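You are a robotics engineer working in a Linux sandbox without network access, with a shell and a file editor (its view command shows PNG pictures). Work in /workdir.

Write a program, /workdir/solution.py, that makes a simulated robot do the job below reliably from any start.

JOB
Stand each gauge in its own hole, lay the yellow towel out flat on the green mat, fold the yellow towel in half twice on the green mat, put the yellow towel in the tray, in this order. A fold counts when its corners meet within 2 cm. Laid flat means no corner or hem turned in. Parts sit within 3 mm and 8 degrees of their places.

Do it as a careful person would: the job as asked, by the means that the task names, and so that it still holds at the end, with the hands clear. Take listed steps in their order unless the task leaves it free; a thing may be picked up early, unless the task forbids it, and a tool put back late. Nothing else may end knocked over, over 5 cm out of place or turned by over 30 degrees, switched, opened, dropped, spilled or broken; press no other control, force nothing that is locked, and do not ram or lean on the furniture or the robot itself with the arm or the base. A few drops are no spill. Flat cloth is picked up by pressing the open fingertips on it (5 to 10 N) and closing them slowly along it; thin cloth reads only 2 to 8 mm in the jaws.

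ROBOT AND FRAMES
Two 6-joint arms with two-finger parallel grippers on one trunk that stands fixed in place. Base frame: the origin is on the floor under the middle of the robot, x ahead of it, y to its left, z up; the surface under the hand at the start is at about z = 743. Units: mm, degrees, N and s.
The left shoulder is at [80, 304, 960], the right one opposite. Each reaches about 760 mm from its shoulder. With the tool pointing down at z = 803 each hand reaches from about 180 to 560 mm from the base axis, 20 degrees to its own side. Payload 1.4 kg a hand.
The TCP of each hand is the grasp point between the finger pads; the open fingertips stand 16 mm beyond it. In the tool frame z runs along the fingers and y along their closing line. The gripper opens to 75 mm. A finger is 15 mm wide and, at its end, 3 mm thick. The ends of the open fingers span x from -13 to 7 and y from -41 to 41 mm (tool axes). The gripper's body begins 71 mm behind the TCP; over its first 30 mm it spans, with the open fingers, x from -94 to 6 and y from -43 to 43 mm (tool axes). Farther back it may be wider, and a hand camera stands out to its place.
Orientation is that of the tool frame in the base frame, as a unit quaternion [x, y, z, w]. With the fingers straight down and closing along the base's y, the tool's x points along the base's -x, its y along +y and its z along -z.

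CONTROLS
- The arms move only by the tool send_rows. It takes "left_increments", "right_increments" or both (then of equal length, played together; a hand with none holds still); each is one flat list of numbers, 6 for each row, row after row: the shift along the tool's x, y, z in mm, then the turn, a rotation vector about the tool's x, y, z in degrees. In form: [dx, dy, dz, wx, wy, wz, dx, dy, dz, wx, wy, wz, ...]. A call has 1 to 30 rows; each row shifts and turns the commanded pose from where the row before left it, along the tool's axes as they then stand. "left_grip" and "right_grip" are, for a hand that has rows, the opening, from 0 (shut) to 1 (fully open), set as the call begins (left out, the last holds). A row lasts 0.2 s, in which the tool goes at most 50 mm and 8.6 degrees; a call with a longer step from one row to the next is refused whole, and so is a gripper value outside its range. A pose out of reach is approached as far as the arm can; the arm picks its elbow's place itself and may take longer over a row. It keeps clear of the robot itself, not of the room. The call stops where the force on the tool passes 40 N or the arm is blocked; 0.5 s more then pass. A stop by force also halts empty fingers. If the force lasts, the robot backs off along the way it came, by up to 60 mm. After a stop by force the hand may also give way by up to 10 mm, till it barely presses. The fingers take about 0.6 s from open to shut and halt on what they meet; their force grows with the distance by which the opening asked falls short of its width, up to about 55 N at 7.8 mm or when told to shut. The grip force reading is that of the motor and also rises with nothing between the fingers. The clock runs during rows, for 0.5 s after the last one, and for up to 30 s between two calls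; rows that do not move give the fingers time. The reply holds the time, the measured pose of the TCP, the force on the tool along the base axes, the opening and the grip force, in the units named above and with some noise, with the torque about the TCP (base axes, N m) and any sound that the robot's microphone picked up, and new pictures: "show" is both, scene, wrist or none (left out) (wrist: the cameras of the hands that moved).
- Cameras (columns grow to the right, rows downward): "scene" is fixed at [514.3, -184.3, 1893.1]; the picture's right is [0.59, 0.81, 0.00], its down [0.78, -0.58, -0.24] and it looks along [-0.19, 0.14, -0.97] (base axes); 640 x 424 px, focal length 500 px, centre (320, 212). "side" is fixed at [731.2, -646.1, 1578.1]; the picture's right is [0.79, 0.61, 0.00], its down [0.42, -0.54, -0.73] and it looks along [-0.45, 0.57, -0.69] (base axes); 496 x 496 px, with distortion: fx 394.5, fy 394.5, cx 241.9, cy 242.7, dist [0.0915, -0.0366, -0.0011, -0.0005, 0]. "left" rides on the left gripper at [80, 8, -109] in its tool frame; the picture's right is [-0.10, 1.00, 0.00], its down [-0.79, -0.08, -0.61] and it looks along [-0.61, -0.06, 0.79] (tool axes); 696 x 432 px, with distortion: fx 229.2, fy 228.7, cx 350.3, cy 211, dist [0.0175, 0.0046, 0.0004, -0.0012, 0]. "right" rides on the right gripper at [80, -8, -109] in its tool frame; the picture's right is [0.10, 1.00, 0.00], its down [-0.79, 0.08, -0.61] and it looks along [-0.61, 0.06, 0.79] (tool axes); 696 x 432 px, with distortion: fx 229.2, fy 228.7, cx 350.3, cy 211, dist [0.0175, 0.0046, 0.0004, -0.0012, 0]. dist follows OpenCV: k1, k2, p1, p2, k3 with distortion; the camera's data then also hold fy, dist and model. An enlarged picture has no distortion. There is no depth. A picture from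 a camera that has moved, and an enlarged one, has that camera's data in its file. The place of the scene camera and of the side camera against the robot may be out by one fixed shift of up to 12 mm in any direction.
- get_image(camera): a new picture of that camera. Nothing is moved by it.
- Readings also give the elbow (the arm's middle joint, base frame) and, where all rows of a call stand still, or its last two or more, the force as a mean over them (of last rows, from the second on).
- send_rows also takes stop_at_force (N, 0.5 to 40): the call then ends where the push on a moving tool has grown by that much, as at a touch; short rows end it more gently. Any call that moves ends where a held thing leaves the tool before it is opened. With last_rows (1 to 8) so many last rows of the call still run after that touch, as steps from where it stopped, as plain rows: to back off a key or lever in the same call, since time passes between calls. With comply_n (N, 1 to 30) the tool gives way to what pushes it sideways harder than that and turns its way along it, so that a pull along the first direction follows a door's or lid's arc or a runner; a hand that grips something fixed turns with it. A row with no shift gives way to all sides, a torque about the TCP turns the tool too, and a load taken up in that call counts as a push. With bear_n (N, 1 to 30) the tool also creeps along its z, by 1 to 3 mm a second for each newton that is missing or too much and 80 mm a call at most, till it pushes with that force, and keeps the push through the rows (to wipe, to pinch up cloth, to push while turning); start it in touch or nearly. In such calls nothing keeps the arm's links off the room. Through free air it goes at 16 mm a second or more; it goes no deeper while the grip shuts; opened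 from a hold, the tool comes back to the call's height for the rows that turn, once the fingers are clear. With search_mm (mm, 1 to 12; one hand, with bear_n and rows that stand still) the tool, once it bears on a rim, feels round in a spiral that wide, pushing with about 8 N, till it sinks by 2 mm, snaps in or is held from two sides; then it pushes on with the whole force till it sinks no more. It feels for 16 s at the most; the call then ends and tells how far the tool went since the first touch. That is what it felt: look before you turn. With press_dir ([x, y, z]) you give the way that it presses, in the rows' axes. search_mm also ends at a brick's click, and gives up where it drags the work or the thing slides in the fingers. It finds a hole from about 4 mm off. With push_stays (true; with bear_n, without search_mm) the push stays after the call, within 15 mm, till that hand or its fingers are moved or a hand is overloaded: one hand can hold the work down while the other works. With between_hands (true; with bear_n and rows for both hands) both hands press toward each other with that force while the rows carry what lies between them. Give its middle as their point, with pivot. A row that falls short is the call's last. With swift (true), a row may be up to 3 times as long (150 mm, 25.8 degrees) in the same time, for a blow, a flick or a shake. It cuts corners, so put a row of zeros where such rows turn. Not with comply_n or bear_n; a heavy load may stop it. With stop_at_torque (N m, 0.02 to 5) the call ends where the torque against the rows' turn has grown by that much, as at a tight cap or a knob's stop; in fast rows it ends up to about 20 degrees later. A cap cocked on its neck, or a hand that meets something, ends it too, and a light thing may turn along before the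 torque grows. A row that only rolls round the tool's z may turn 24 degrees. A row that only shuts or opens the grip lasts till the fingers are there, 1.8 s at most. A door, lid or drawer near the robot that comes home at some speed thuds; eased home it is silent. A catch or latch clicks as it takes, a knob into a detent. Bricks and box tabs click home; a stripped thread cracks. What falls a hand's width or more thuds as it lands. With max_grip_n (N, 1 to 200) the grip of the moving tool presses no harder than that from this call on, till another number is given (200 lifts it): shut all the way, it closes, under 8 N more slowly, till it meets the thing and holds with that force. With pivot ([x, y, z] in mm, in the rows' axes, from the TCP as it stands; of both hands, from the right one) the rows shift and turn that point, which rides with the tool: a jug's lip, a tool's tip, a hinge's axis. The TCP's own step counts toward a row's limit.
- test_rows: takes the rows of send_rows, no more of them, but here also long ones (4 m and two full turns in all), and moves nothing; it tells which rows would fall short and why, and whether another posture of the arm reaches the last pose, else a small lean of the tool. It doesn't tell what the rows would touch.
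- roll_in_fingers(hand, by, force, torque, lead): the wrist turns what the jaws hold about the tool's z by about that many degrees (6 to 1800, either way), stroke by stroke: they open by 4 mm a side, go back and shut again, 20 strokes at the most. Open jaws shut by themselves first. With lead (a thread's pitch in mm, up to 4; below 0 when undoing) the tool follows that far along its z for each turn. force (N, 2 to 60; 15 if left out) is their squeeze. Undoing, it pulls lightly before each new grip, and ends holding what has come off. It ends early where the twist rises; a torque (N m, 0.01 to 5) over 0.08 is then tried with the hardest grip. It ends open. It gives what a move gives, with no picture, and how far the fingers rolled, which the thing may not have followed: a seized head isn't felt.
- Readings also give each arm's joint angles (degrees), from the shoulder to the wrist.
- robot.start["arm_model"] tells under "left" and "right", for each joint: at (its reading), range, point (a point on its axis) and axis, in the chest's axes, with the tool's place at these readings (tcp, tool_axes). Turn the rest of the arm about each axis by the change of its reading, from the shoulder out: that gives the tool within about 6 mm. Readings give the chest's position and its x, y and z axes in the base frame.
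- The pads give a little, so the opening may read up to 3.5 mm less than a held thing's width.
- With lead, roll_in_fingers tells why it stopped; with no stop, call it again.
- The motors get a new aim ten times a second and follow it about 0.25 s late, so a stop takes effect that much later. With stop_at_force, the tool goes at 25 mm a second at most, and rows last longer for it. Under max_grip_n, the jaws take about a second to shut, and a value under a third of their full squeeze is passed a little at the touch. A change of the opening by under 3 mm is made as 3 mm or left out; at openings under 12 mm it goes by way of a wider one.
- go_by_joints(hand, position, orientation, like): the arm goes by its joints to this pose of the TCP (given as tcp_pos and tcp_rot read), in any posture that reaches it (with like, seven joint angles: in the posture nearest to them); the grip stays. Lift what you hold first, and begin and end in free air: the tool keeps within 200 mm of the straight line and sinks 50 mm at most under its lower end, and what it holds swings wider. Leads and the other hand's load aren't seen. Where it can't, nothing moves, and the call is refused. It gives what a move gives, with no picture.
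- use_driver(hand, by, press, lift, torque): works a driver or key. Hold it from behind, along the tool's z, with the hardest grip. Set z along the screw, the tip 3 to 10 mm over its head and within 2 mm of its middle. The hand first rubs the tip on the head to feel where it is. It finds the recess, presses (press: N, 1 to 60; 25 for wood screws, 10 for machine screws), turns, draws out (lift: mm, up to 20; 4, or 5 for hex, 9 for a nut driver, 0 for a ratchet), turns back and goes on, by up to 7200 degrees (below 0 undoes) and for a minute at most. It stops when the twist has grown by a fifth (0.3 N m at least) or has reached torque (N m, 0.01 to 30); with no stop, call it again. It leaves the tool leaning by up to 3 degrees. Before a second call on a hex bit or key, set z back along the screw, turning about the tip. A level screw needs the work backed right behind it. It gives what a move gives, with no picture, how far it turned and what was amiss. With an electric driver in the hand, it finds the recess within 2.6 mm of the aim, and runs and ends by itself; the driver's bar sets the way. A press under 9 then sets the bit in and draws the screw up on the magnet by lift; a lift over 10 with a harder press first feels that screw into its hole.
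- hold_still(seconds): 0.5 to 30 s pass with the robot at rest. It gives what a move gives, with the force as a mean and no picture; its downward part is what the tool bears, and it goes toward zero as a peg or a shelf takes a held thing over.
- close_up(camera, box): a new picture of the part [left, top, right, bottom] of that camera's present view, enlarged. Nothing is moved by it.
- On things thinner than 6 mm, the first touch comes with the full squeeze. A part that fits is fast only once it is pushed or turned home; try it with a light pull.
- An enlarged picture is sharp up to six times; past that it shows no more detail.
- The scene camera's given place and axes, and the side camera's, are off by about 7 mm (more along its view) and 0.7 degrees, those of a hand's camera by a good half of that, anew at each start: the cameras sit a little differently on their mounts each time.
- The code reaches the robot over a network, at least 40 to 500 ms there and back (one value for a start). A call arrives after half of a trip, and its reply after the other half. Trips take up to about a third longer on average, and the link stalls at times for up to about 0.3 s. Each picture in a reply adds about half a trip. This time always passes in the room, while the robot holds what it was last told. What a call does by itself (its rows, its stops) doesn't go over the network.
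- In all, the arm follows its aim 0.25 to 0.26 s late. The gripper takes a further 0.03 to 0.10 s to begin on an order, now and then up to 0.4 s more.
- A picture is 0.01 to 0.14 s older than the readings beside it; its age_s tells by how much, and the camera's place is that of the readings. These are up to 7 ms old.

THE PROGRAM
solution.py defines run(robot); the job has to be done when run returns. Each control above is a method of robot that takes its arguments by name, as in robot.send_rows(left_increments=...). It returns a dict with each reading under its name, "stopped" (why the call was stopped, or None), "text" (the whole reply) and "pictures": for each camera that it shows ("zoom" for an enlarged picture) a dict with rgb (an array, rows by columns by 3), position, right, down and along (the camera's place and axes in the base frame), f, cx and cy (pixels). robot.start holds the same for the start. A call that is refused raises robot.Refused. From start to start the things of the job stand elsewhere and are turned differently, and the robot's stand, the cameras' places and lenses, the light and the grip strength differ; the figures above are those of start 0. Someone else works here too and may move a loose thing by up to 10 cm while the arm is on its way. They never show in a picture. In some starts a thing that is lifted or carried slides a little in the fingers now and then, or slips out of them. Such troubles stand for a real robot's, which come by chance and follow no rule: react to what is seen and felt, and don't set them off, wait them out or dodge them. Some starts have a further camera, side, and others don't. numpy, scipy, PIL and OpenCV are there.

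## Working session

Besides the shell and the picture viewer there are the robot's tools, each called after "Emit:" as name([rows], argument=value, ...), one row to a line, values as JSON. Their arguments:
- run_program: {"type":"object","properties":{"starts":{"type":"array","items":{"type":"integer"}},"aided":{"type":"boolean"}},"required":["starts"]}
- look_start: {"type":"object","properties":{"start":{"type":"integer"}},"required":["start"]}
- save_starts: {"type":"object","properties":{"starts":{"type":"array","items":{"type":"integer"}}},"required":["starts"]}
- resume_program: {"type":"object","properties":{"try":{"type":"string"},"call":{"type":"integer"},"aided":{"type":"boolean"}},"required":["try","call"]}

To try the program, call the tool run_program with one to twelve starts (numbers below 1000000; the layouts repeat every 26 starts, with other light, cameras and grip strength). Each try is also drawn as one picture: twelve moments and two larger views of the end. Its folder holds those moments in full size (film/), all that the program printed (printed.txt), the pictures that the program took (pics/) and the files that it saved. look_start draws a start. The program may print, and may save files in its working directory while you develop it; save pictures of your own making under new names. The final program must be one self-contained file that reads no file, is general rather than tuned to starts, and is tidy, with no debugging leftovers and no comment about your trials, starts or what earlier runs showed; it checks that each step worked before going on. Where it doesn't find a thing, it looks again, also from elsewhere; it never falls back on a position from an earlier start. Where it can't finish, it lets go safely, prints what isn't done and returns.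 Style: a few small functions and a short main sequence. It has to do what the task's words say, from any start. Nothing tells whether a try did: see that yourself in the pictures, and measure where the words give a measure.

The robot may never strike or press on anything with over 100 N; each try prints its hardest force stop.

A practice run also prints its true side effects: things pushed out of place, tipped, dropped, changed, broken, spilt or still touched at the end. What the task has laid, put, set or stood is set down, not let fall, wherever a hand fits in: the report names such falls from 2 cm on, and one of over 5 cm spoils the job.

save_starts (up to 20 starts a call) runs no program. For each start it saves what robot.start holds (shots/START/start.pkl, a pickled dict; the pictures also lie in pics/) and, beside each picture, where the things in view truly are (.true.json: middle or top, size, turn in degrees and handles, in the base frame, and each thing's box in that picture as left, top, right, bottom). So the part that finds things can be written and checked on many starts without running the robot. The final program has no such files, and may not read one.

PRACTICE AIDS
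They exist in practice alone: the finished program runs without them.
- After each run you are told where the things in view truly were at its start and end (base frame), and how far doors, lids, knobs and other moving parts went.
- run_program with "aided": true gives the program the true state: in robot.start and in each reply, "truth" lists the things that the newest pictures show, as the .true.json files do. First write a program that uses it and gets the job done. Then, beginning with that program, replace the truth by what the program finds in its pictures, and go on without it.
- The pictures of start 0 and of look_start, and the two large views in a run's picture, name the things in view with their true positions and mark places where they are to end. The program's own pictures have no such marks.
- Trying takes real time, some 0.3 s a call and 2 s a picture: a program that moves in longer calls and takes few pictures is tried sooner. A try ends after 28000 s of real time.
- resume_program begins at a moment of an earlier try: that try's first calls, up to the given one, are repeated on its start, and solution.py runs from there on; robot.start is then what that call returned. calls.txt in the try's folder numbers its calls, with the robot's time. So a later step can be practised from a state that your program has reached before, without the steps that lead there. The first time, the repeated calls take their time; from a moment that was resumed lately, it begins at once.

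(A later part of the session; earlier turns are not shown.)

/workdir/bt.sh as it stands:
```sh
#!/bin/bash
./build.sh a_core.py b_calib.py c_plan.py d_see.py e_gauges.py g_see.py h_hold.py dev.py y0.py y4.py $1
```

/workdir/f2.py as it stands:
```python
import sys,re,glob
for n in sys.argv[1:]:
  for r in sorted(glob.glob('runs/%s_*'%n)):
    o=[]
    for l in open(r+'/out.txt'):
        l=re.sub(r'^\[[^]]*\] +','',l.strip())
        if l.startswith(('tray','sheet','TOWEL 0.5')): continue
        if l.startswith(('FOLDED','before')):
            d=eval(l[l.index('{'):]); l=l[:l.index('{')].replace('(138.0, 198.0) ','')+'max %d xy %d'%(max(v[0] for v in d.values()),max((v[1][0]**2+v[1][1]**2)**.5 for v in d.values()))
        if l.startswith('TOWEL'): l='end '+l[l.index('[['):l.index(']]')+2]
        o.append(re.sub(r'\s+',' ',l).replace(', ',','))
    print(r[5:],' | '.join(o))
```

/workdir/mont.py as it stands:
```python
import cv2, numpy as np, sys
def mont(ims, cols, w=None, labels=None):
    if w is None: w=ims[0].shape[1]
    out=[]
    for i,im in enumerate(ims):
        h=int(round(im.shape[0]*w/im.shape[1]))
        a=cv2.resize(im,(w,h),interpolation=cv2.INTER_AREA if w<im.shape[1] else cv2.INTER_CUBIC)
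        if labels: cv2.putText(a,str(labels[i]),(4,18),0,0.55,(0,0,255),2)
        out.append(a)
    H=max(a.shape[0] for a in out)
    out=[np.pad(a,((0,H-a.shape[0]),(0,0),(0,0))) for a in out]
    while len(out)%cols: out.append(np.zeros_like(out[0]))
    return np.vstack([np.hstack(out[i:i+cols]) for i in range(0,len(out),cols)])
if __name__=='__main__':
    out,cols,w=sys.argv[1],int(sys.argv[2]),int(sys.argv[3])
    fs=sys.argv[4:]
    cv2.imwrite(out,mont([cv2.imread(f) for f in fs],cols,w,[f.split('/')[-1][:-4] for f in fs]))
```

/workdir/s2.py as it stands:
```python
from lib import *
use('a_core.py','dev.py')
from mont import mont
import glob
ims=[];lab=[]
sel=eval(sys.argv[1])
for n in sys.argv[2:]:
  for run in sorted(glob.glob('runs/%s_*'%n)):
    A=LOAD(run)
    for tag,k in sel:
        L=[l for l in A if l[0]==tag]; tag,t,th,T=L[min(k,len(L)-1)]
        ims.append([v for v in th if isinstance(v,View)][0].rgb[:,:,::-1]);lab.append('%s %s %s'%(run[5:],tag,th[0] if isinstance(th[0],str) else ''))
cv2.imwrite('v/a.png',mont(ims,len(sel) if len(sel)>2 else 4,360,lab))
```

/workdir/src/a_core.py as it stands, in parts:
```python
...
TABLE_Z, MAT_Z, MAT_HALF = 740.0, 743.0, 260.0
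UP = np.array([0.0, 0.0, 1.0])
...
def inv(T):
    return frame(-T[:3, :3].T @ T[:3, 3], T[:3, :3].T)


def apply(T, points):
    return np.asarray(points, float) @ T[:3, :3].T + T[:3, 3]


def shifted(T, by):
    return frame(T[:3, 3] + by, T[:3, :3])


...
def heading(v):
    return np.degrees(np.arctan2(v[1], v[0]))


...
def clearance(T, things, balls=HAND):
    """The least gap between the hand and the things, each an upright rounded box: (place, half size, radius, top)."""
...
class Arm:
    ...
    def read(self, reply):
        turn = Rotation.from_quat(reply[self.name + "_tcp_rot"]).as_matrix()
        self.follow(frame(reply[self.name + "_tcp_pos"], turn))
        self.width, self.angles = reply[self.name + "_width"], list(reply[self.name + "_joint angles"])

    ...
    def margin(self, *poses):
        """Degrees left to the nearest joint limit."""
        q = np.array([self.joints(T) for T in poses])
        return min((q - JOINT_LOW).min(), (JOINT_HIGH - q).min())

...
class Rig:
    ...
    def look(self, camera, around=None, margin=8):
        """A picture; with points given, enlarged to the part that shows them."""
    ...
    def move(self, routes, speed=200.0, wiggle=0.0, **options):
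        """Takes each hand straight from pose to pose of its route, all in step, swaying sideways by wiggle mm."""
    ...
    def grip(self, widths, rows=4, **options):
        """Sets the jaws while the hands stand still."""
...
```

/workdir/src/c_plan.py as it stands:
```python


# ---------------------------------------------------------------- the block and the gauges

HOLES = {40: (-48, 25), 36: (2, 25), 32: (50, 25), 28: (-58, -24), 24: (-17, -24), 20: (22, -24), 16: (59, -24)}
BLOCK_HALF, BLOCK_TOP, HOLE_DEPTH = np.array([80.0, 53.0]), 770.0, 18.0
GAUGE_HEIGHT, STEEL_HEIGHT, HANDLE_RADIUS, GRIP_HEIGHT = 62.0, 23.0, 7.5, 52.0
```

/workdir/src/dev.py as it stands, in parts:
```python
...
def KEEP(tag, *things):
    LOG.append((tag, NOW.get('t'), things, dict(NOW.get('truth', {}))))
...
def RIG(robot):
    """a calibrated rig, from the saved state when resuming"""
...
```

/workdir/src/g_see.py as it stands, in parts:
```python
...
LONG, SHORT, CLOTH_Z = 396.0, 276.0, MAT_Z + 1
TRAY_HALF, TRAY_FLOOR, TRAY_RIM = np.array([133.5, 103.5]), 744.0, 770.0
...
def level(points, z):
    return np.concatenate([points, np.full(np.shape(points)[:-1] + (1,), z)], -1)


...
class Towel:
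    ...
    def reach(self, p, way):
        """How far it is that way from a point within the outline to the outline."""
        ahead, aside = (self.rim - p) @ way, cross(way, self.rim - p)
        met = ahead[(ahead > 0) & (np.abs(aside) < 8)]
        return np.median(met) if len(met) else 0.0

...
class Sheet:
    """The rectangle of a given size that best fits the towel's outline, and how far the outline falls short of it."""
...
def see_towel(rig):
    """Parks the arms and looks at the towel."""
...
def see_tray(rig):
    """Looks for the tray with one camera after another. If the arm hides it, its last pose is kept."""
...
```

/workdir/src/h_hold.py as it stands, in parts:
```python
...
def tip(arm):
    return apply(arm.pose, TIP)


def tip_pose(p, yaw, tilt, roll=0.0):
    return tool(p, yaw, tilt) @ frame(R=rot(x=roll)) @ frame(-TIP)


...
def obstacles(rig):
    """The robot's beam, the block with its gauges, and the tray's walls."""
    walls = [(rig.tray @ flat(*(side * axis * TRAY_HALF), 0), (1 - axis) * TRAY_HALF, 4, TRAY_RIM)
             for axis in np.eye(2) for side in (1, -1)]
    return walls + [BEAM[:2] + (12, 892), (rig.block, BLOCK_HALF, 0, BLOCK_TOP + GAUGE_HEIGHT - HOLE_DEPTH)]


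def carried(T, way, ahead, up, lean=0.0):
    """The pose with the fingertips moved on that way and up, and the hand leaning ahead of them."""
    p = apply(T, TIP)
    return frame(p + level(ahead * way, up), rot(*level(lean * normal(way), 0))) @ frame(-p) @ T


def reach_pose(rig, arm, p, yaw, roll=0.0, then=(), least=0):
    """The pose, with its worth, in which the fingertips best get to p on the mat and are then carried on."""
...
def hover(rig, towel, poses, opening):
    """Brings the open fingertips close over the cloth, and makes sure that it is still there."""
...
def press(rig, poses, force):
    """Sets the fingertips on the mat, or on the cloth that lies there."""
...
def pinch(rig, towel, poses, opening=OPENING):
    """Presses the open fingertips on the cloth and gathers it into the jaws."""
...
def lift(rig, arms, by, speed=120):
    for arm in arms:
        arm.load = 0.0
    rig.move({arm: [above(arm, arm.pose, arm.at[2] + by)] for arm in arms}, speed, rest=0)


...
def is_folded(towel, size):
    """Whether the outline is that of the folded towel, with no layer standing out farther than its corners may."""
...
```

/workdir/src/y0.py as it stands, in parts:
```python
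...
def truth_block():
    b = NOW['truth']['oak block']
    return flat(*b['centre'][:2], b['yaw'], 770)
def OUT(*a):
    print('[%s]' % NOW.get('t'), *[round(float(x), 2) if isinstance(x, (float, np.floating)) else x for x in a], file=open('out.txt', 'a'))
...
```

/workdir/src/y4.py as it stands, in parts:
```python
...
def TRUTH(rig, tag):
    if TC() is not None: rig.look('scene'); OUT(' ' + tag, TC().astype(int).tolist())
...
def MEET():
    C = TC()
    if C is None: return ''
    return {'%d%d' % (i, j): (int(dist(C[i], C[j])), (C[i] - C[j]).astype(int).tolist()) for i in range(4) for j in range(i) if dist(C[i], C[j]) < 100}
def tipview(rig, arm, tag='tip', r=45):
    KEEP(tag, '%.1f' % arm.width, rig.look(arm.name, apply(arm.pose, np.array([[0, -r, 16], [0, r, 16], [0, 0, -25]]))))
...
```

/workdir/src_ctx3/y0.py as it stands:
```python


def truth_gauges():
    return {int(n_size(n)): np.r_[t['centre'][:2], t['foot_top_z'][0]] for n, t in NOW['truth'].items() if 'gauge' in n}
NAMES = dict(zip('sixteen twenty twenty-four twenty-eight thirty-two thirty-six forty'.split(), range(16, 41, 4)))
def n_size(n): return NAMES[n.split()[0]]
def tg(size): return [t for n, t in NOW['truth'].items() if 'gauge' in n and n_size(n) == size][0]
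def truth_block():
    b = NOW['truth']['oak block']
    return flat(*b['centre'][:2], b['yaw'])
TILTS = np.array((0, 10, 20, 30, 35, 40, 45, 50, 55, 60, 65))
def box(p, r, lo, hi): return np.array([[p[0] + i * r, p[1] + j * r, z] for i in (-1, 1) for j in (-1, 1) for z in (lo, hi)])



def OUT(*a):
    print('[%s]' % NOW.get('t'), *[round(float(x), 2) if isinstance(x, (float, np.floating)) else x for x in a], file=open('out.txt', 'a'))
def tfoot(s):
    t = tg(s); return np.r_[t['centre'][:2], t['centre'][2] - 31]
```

View /workdir/v/a.png

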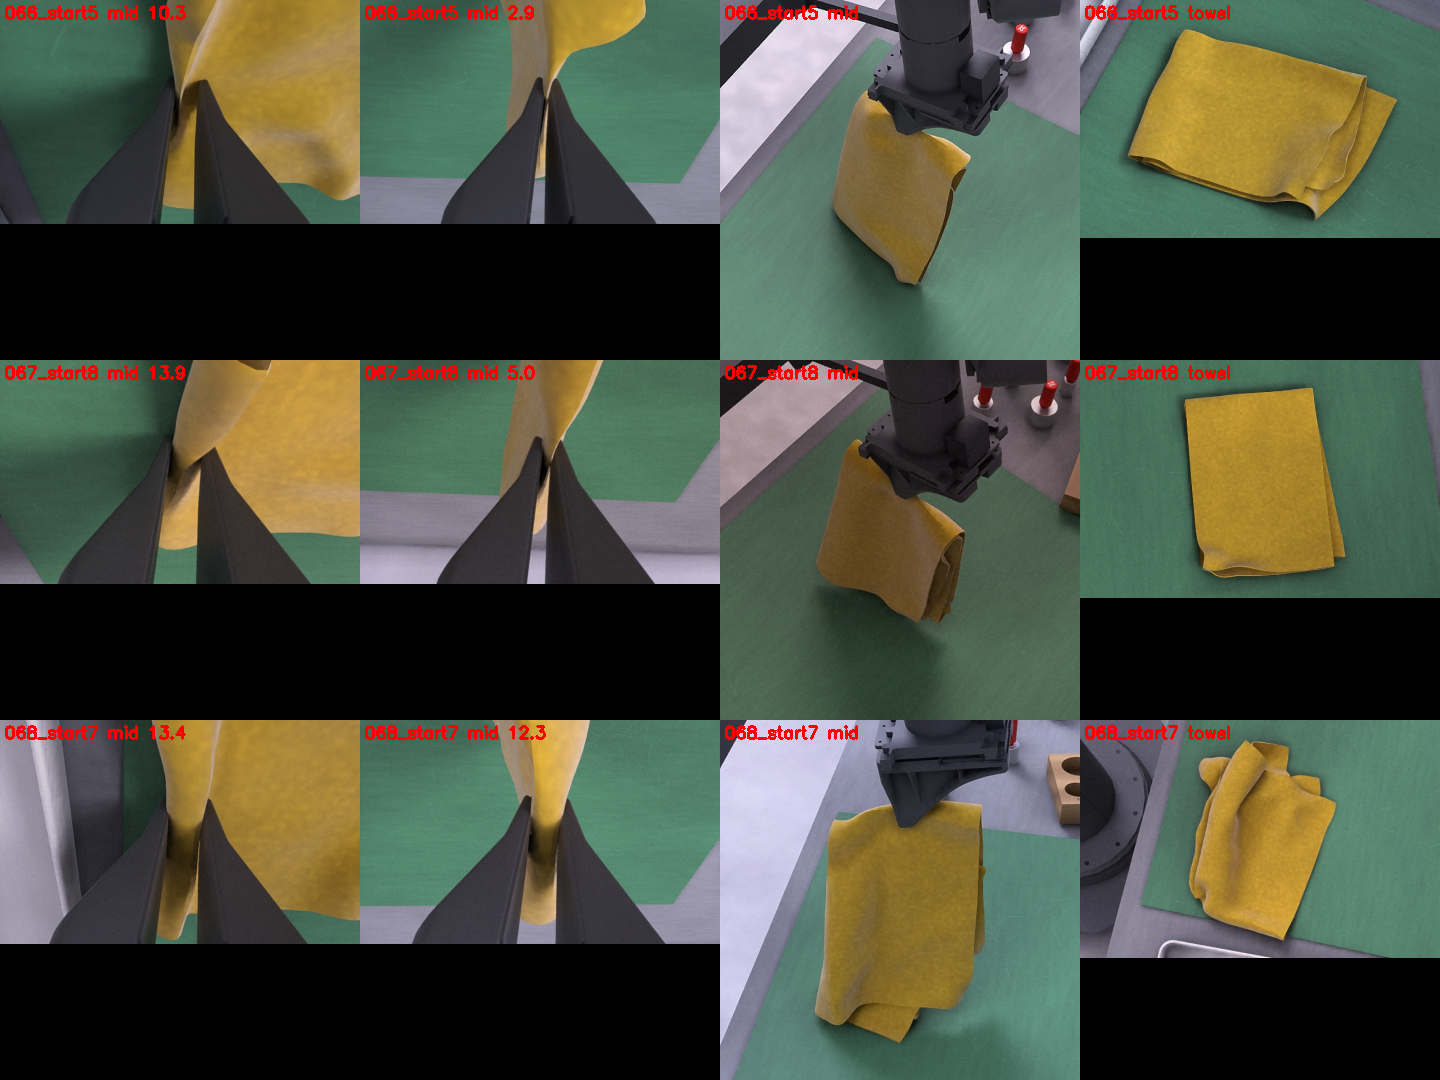

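```bash
cd /workdir && cat > src/z14.py <<'E'

def POP():
    L = open('/workdir/queue.txt').read().splitlines(); open('/workdir/queue.txt', 'w').write('\n'.join(L[1:]))
    OUT('PARAMS', L[0]); return eval('dict(%s)' % L[0])
def snap(rig, arm, tag, side=0):
    TRUTH(rig, tag); OUT('   w', arm.width); tipview(rig, arm, 'mid', 70)
    if side: KEEP('mid', rig.look('side' if 'side' in rig.fixed else 'scene', tip(arm) + np.array([(a, b, c) for a in (-80, 80) for b in (-80, 120) for c in (-side, 20)])))

def iron(rig, arm, p, way, roll, force):
    _, T = reach_pose(rig, arm, p, heading(way) - 90, -roll, then=[(way, 40, 0)])
    T = shifted(T, 3 * UP)
    hover(rig, None, {arm: T}, 0); press(rig, {arm: T}, force); at = tip(arm)
    for k in (1, 2, 3):
        rig.move({arm: [carried(T, way, 12.5 * k + 5, -2)]}, 60, pressing=True, grips={arm: 25 * k}, rest=1)
        OUT('iron', arm.width, tip(arm) - at)
    lift(rig, [arm], 40)

def drag_to_tray(rig, towel, P):
    arm, sheet = rig.right, Sheet(towel, (SHORT / 2, LONG / 2))
    inward, opening, up = sheet.axes[1], P.get('opening', 44), P.get('up', 60)
    p = sheet.middle - (towel.reach(sheet.middle, -inward) - opening / 2 + 8) * inward
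    tray = see_tray(rig); way, rim = -tray[:2, 1], TRAY_HALF[1]
    def route(tilt):
        T, U = tip_pose(level(p, MAT_Z), heading(inward) - 90, tilt, -3.0), tip_pose(level(tray[:2, 3], TRAY_FLOOR), heading(tray[:, 0]), tilt)
        before = max((p - tray[:2, 3]) @ way, -rim - 40)
        return [T, shifted(T, 15 * UP), carried(T, -inward, 10, up - 10, 10), carried(U, way, before, up, 20), carried(U, way, 0, up - 10, 20), carried(U, way, rim - 55, 35, 10), carried(U, way, rim - 28, 12, 0)]
    poses = max(map(route, range(0, 45, 5)), key=lambda poses: min(arm.margin(*poses), 5))
    OUT('plan', arm.margin(*poses), int(np.degrees(np.arccos(-poses[0][2, 2]))), min(clearance(T, obstacles(rig)) for T in poses))
    pinch(rig, towel, {arm: poses[0]}, opening)
    if P.get('hard'): rig.grip({arm: 0}, 4, max_grip_n=200); OUT('hard', arm.width)
    rig.move({arm: poses[1:4]}, 80); snap(rig, arm, 'before rim', 80)
    rig.move({arm: poses[4:5]}, 80); snap(rig, arm, 'half', 80)
    rig.move({arm: poses[5:]}, 60); snap(rig, arm, 'in', 30)
    rig.grip({arm: 20}, 2); lift(rig, [arm], 70, 60)

def main(robot):
    P = POP(); rig = RIG(robot); rig.block = truth_block(); rig.tray = None
    see_tray(rig); towel = see_towel(rig); arm = rig.right
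    sheet = Sheet(towel, (SHORT / 2, LONG / 2)); OUT('before', MEET())
    out, way = sheet.axes
    for side in P.get('iron', ()):
        iron(rig, arm, sheet.middle + (LONG / 4 - 78) * way + (69 - side) * out, way, P.get('roll', 1.5), P.get('force', 5))
        towel = see_towel(rig); is_folded(towel, (SHORT / 2, LONG / 2))
    if P.get('tray'):
        drag_to_tray(rig, towel, P)
        towel = see_towel(rig); is_folded(towel, (SHORT / 2, LONG / 2)); inside = apply(inv(see_tray(rig)), level(towel.rim, 0))[:, :2]; OUT('END', inside.min(0), inside.max(0))
E
./bt.sh z14.py; cat > queue.txt <<'E'
iron=(22,), tray=1, hard=1
iron=(22,), tray=1, hard=1
iron=(22,)
E
```

```text
(no output)
```

Emit:
resume_program(try="063_start5", call=120, aided=true)

```text
start 5: the program ran to its end; ended at 301 s after 47 calls; force stops 0; side effects: none; picture: runs/069_start5/film.png
truly, at the start (base frame, mm): oak block middle [611.0, 345.0, 755.0], turned 42.0 degrees; sixteen millimetre gauge middle [448.0, 433.0, 771.0], turned -42.0 degrees; twenty millimetre gauge middle [328.0, 221.0, 771.0], turned 70.0 degrees; twenty-four millimetre gauge middle [300.0, 270.0, 771.0], turned -142.0 degrees; twenty-eight millimetre gauge middle [396.0, 407.0, 771.0], turned -97.0 degrees; thirty-two millimetre gauge middle [401.0, 265.0, 771.0], turned -100.0 degrees; thirty-six millimetre gauge middle [371.0, 339.0, 771.0], turned 86.0 degrees; forty millimetre gauge middle [374.0, 499.0, 771.0], turned -69.0 degrees; yellow towel middle [331.0, -192.0, 763.0], its own corners [[317.0, -240.0, 744.0], [427.0, -219.0, 773.0], [438.0, -172.0, 744.0], [235.0, -97.0, 743.0]], 27% lying open; green mat top [505.0, -50.0, 743.0], turned -90.0 degrees; tray top [420.0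, -435.0, 744.0], turned -90.0 degrees; tray middle [420.0, -435.0, 755.0], turned -90.0 degrees
truly, at the end (base frame, mm): oak block middle [611.0, 345.0, 755.0], turned 42.0 degrees; sixteen millimetre gauge middle [448.0, 433.0, 771.0], turned -42.0 degrees; twenty millimetre gauge middle [328.0, 221.0, 771.0], turned 70.0 degrees; twenty-four millimetre gauge middle [300.0, 270.0, 771.0], turned -142.0 degrees; twenty-eight millimetre gauge middle [396.0, 407.0, 771.0], turned -97.0 degrees; thirty-two millimetre gauge middle [401.0, 265.0, 771.0], turned -100.0 degrees; thirty-six millimetre gauge middle [371.0, 339.0, 771.0], turned 86.0 degrees; forty millimetre gauge middle [374.0, 499.0, 771.0], turned -69.0 degrees; yellow towel middle [429.0, -428.0, 749.0], its own corners [[511.0, -370.0, 745.0], [486.0, -352.0, 762.0], [488.0, -340.0, 762.0], [489.0, -339.0, 762.0]], 27% lying open; green mat top [505.0, -50.0, 743.0], turned -90.0 degrees; tray top [420.0, -435.0, 744.0], turned -90.0 degrees; tray middle [420.0, -435.0, 755.0], turned -90.0 degrees
real 136 cpu 2
```

Emit:
resume_program(try="064_start8", call=132, aided=true)

```text
start 8: the program ran to its end; ended at 305 s after 47 calls; force stops 0; side effects: none; picture: runs/070_start8/film.png
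truly, at the start (base frame, mm): oak block middle [532.0, 297.0, 755.0], turned -72.0 degrees; sixteen millimetre gauge middle [416.0, 358.0, 771.0], turned -154.0 degrees; twenty millimetre gauge middle [356.0, 326.0, 771.0], turned -8.0 degrees; twenty-four millimetre gauge middle [359.0, 259.0, 771.0], turned -20.0 degrees; twenty-eight millimetre gauge middle [295.0, 363.0, 771.0], turned 137.0 degrees; thirty-two millimetre gauge middle [416.0, 302.0, 771.0], turned 71.0 degrees; thirty-six millimetre gauge middle [380.0, 416.0, 771.0], turned 33.0 degrees; forty millimetre gauge middle [601.0, 451.0, 771.0], turned -25.0 degrees; yellow towel middle [364.0, -148.0, 764.0], its own corners [[345.0, -200.0, 744.0], [413.0, -244.0, 757.0], [444.0, -191.0, 744.0], [337.0, 3.0, 744.0]], 27% lying open; green mat top [505.0, -50.0, 743.0], turned -90.0 degrees; tray top [420.0, -435.0, 744.0], turned -90.0 degrees
truly, at the end (base frame, mm): oak block middle [532.0, 297.0, 755.0], turned -72.0 degrees; sixteen millimetre gauge middle [416.0, 358.0, 771.0], turned -154.0 degrees; twenty millimetre gauge middle [356.0, 326.0, 771.0], turned -8.0 degrees; twenty-four millimetre gauge middle [359.0, 259.0, 771.0], turned -20.0 degrees; twenty-eight millimetre gauge middle [295.0, 363.0, 771.0], turned 137.0 degrees; thirty-two millimetre gauge middle [416.0, 302.0, 771.0], turned 71.0 degrees; thirty-six millimetre gauge middle [380.0, 416.0, 771.0], turned 33.0 degrees; forty millimetre gauge middle [601.0, 451.0, 771.0], turned -25.0 degrees; yellow towel middle [420.0, -421.0, 749.0], its own corners [[484.0, -340.0, 779.0], [485.0, -344.0, 771.0], [480.0, -336.0, 757.0], [477.0, -335.0, 756.0]], 25% lying open; green mat top [505.0, -50.0, 743.0], turned -90.0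 degrees; tray top [420.0, -435.0, 744.0], turned -90.0 degrees; tray middle [420.0, -435.0, 755.0], turned -90.0 degrees
real 131 cpu 2
```

Emit:
resume_program(try="065_start7", call=151, aided=true)

```text
start 7: the program ran to its end; ended at 301 s after 19 calls; force stops 0; side effects: none; picture: runs/071_start7/film.png
truly, at the start (base frame, mm): oak block middle [613.0, 405.0, 755.0], turned 13.0 degrees; sixteen millimetre gauge middle [356.0, 399.0, 771.0], turned 4.0 degrees; twenty millimetre gauge middle [457.0, 529.0, 771.0], turned -146.0 degrees; twenty-four millimetre gauge middle [474.0, 462.0, 771.0], turned 29.0 degrees; twenty-eight millimetre gauge middle [400.0, 371.0, 771.0], turned 151.0 degrees; thirty-two millimetre gauge middle [360.0, 500.0, 771.0], turned -91.0 degrees; thirty-six millimetre gauge middle [525.0, 589.0, 771.0], turned 156.0 degrees; forty millimetre gauge middle [330.0, 564.0, 771.0], turned -46.0 degrees; yellow towel middle [376.0, -97.0, 762.0], its own corners [[378.0, -144.0, 744.0], [473.0, -140.0, 744.0], [461.0, -54.0, 744.0], [324.0, 23.0, 744.0]], 31% lying open; green mat top [555.0, 50.0, 743.0], turned -90.0 degrees; tray top [470.0, -335.0, 744.0], turned -90.0 degrees
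truly, at the end (base frame, mm): oak block middle [613.0, 405.0, 755.0], turned 13.0 degrees; sixteen millimetre gauge middle [356.0, 399.0, 771.0], turned 4.0 degrees; twenty millimetre gauge middle [457.0, 529.0, 771.0], turned -146.0 degrees; twenty-four millimetre gauge middle [474.0, 462.0, 771.0], turned 29.0 degrees; twenty-eight millimetre gauge middle [400.0, 371.0, 771.0], turned 151.0 degrees; thirty-two millimetre gauge middle [360.0, 500.0, 771.0], turned -91.0 degrees; thirty-six millimetre gauge middle [525.0, 589.0, 771.0], turned 156.0 degrees; forty millimetre gauge middle [330.0, 564.0, 771.0], turned -46.0 degrees; yellow towel middle [406.0, -106.0, 747.0], its own corners [[462.0, -23.0, 754.0], [464.0, -15.0, 763.0], [466.0, -13.0, 748.0], [465.0, -10.0, 747.0]], 25% lying open; green mat top [555.0, 50.0, 743.0], turned -90.0 degrees; tray top [470.0, -335.0, 744.0], turned -90.0 degrees; tray middle [470.0, -335.0, 755.0], turned -90.0 degrees
real 46 cpu 1
```

```bash
cd /workdir && python3 f2.py 069 070 071; python3 s2.py "[('towel',1),('mid',1),('mid',3),('mid',5),('towel',-1)]" 069 070; cp v/a.png v/b.png;  python3 s2.py "[('towel',0),('towel',1)]" 071
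```

```text
Traceback (most recent call last):
  File "/workdir/f2.py", line 9, in <module>
    d=eval(l[l.index('{'):]); l=l[:l.index('{')].replace('(138.0, 198.0) ','')+'max %d xy %d'%(max(v[0] for v in d.values()),max((v[1][0]**2+v[1][1]**2)**.5 for v in d.values()))
             ~~~~~~~^^^^^
ValueError: substring not found
```

View /workdir/v/b.png

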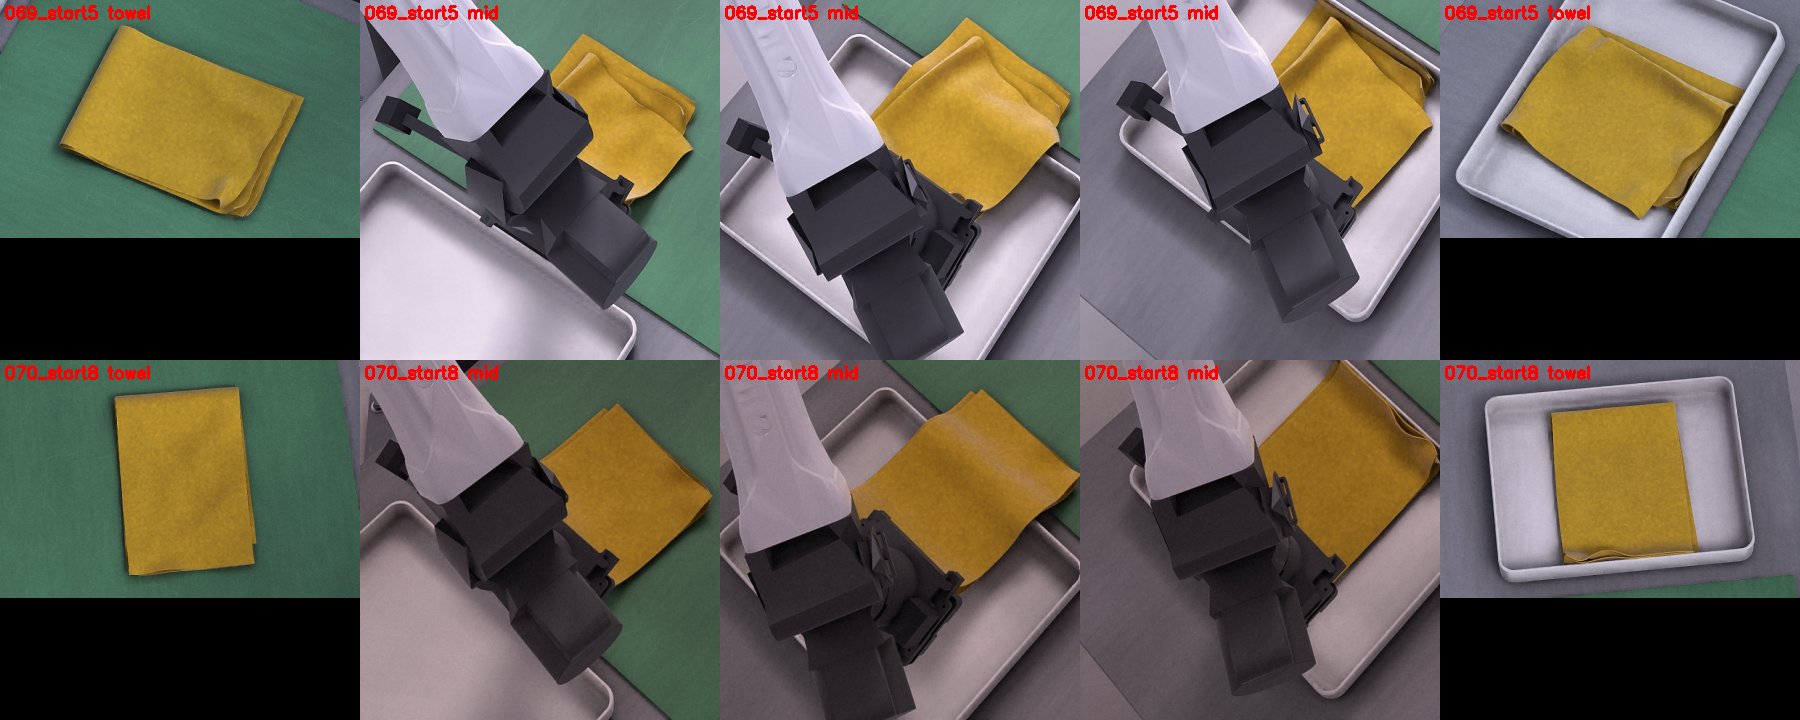

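```bash
cd /workdir; ls; ls src; wc -l src/*.py; cat bt.sh build.sh
```

```text
__pycache__
around.pkl
bl.pkl
bt.sh
build.sh
cal.pkl
cam.py
f2.py
kin.py
last.py
lays.py
lib.py
mont.py
mv.py
mv2.py
off.py
pics
poses.pkl
queue.txt
res.sh
runs
s2.py
shots
show.py
show2.py
solution.py
src
src_ctx3
start0
state
t1.py
t10.py
t11.py
t12.py
t13.py
t14.py
t15.py
t16.py
t17.py
t18.py
t19.py
t2.py
t20.py
t21.py
t22.py
t23.py
t24.py
t25.py
t26.py
t27.py
t28.py
t29.py
t3.py
t30.py
t31.py
t32.py
t33.py
t34.py
t35.py
t36.py
t4.py
t40.py
t41.py
t42.py
t43.py
t44.py
t5.py
t50.py
t51.py
t52.py
t53.py
t6.py
t60.py
t61.py
t62.py
t63.py
t7.py
t8.py
t9.py
tab.py
v
vs.py
a_core.py
b_calib.py
c_plan.py
d_see.py
dev.py
e_gauges.py
f_towel.py
g_see.py
h_hold.py
h_hold_ctx8.txt
w0.py
w1.py
w2.py
w3.py
w4.py
w5.py
x1.py
x2.py
x3.py
x4.py
x5.py
x6.py
y0.py
y1.py
y2.py
y3.py
y4.py
z1.py
z10.py
z11.py
z12.py
z13.py
z14.py
z2.py
z3.py
z4.py
z5.py
z6.py
z7.py
z8.py
z9.py
   448 src/a_core.py
   132 src/b_calib.py
     7 src/c_plan.py
   173 src/d_see.py
    73 src/dev.py
   452 src/e_gauges.py
   288 src/f_towel.py
   176 src/g_see.py
   454 src/h_hold.py
    87 src/w0.py
    16 src/w1.py
    29 src/w2.py
    80 src/w3.py
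    72 src/w4.py
    40 src/w5.py
    25 src/x1.py
    56 src/x2.py
    18 src/x3.py
    55 src/x4.py
    31 src/x5.py
     7 src/x6.py
    25 src/y0.py
    59 src/y1.py
   104 src/y2.py
    21 src/y3.py
    31 src/y4.py
    32 src/z1.py
    37 src/z10.py
    36 src/z11.py
    52 src/z12.py
    24 src/z13.py
    46 src/z14.py
    14 src/z2.py
     6 src/z3.py
    15 src/z4.py
     8 src/z5.py
    11 src/z6.py
     8 src/z7.py
     6 src/z8.py
    44 src/z9.py
  3298 total
#!/bin/bash
./build.sh a_core.py b_calib.py c_plan.py d_see.py e_gauges.py g_see.py h_hold.py dev.py y0.py y4.py $1
#!/bin/bash
cd /workdir/src; cat "$@" > ../solution.py; python3 -m py_compile ../solution.py
```

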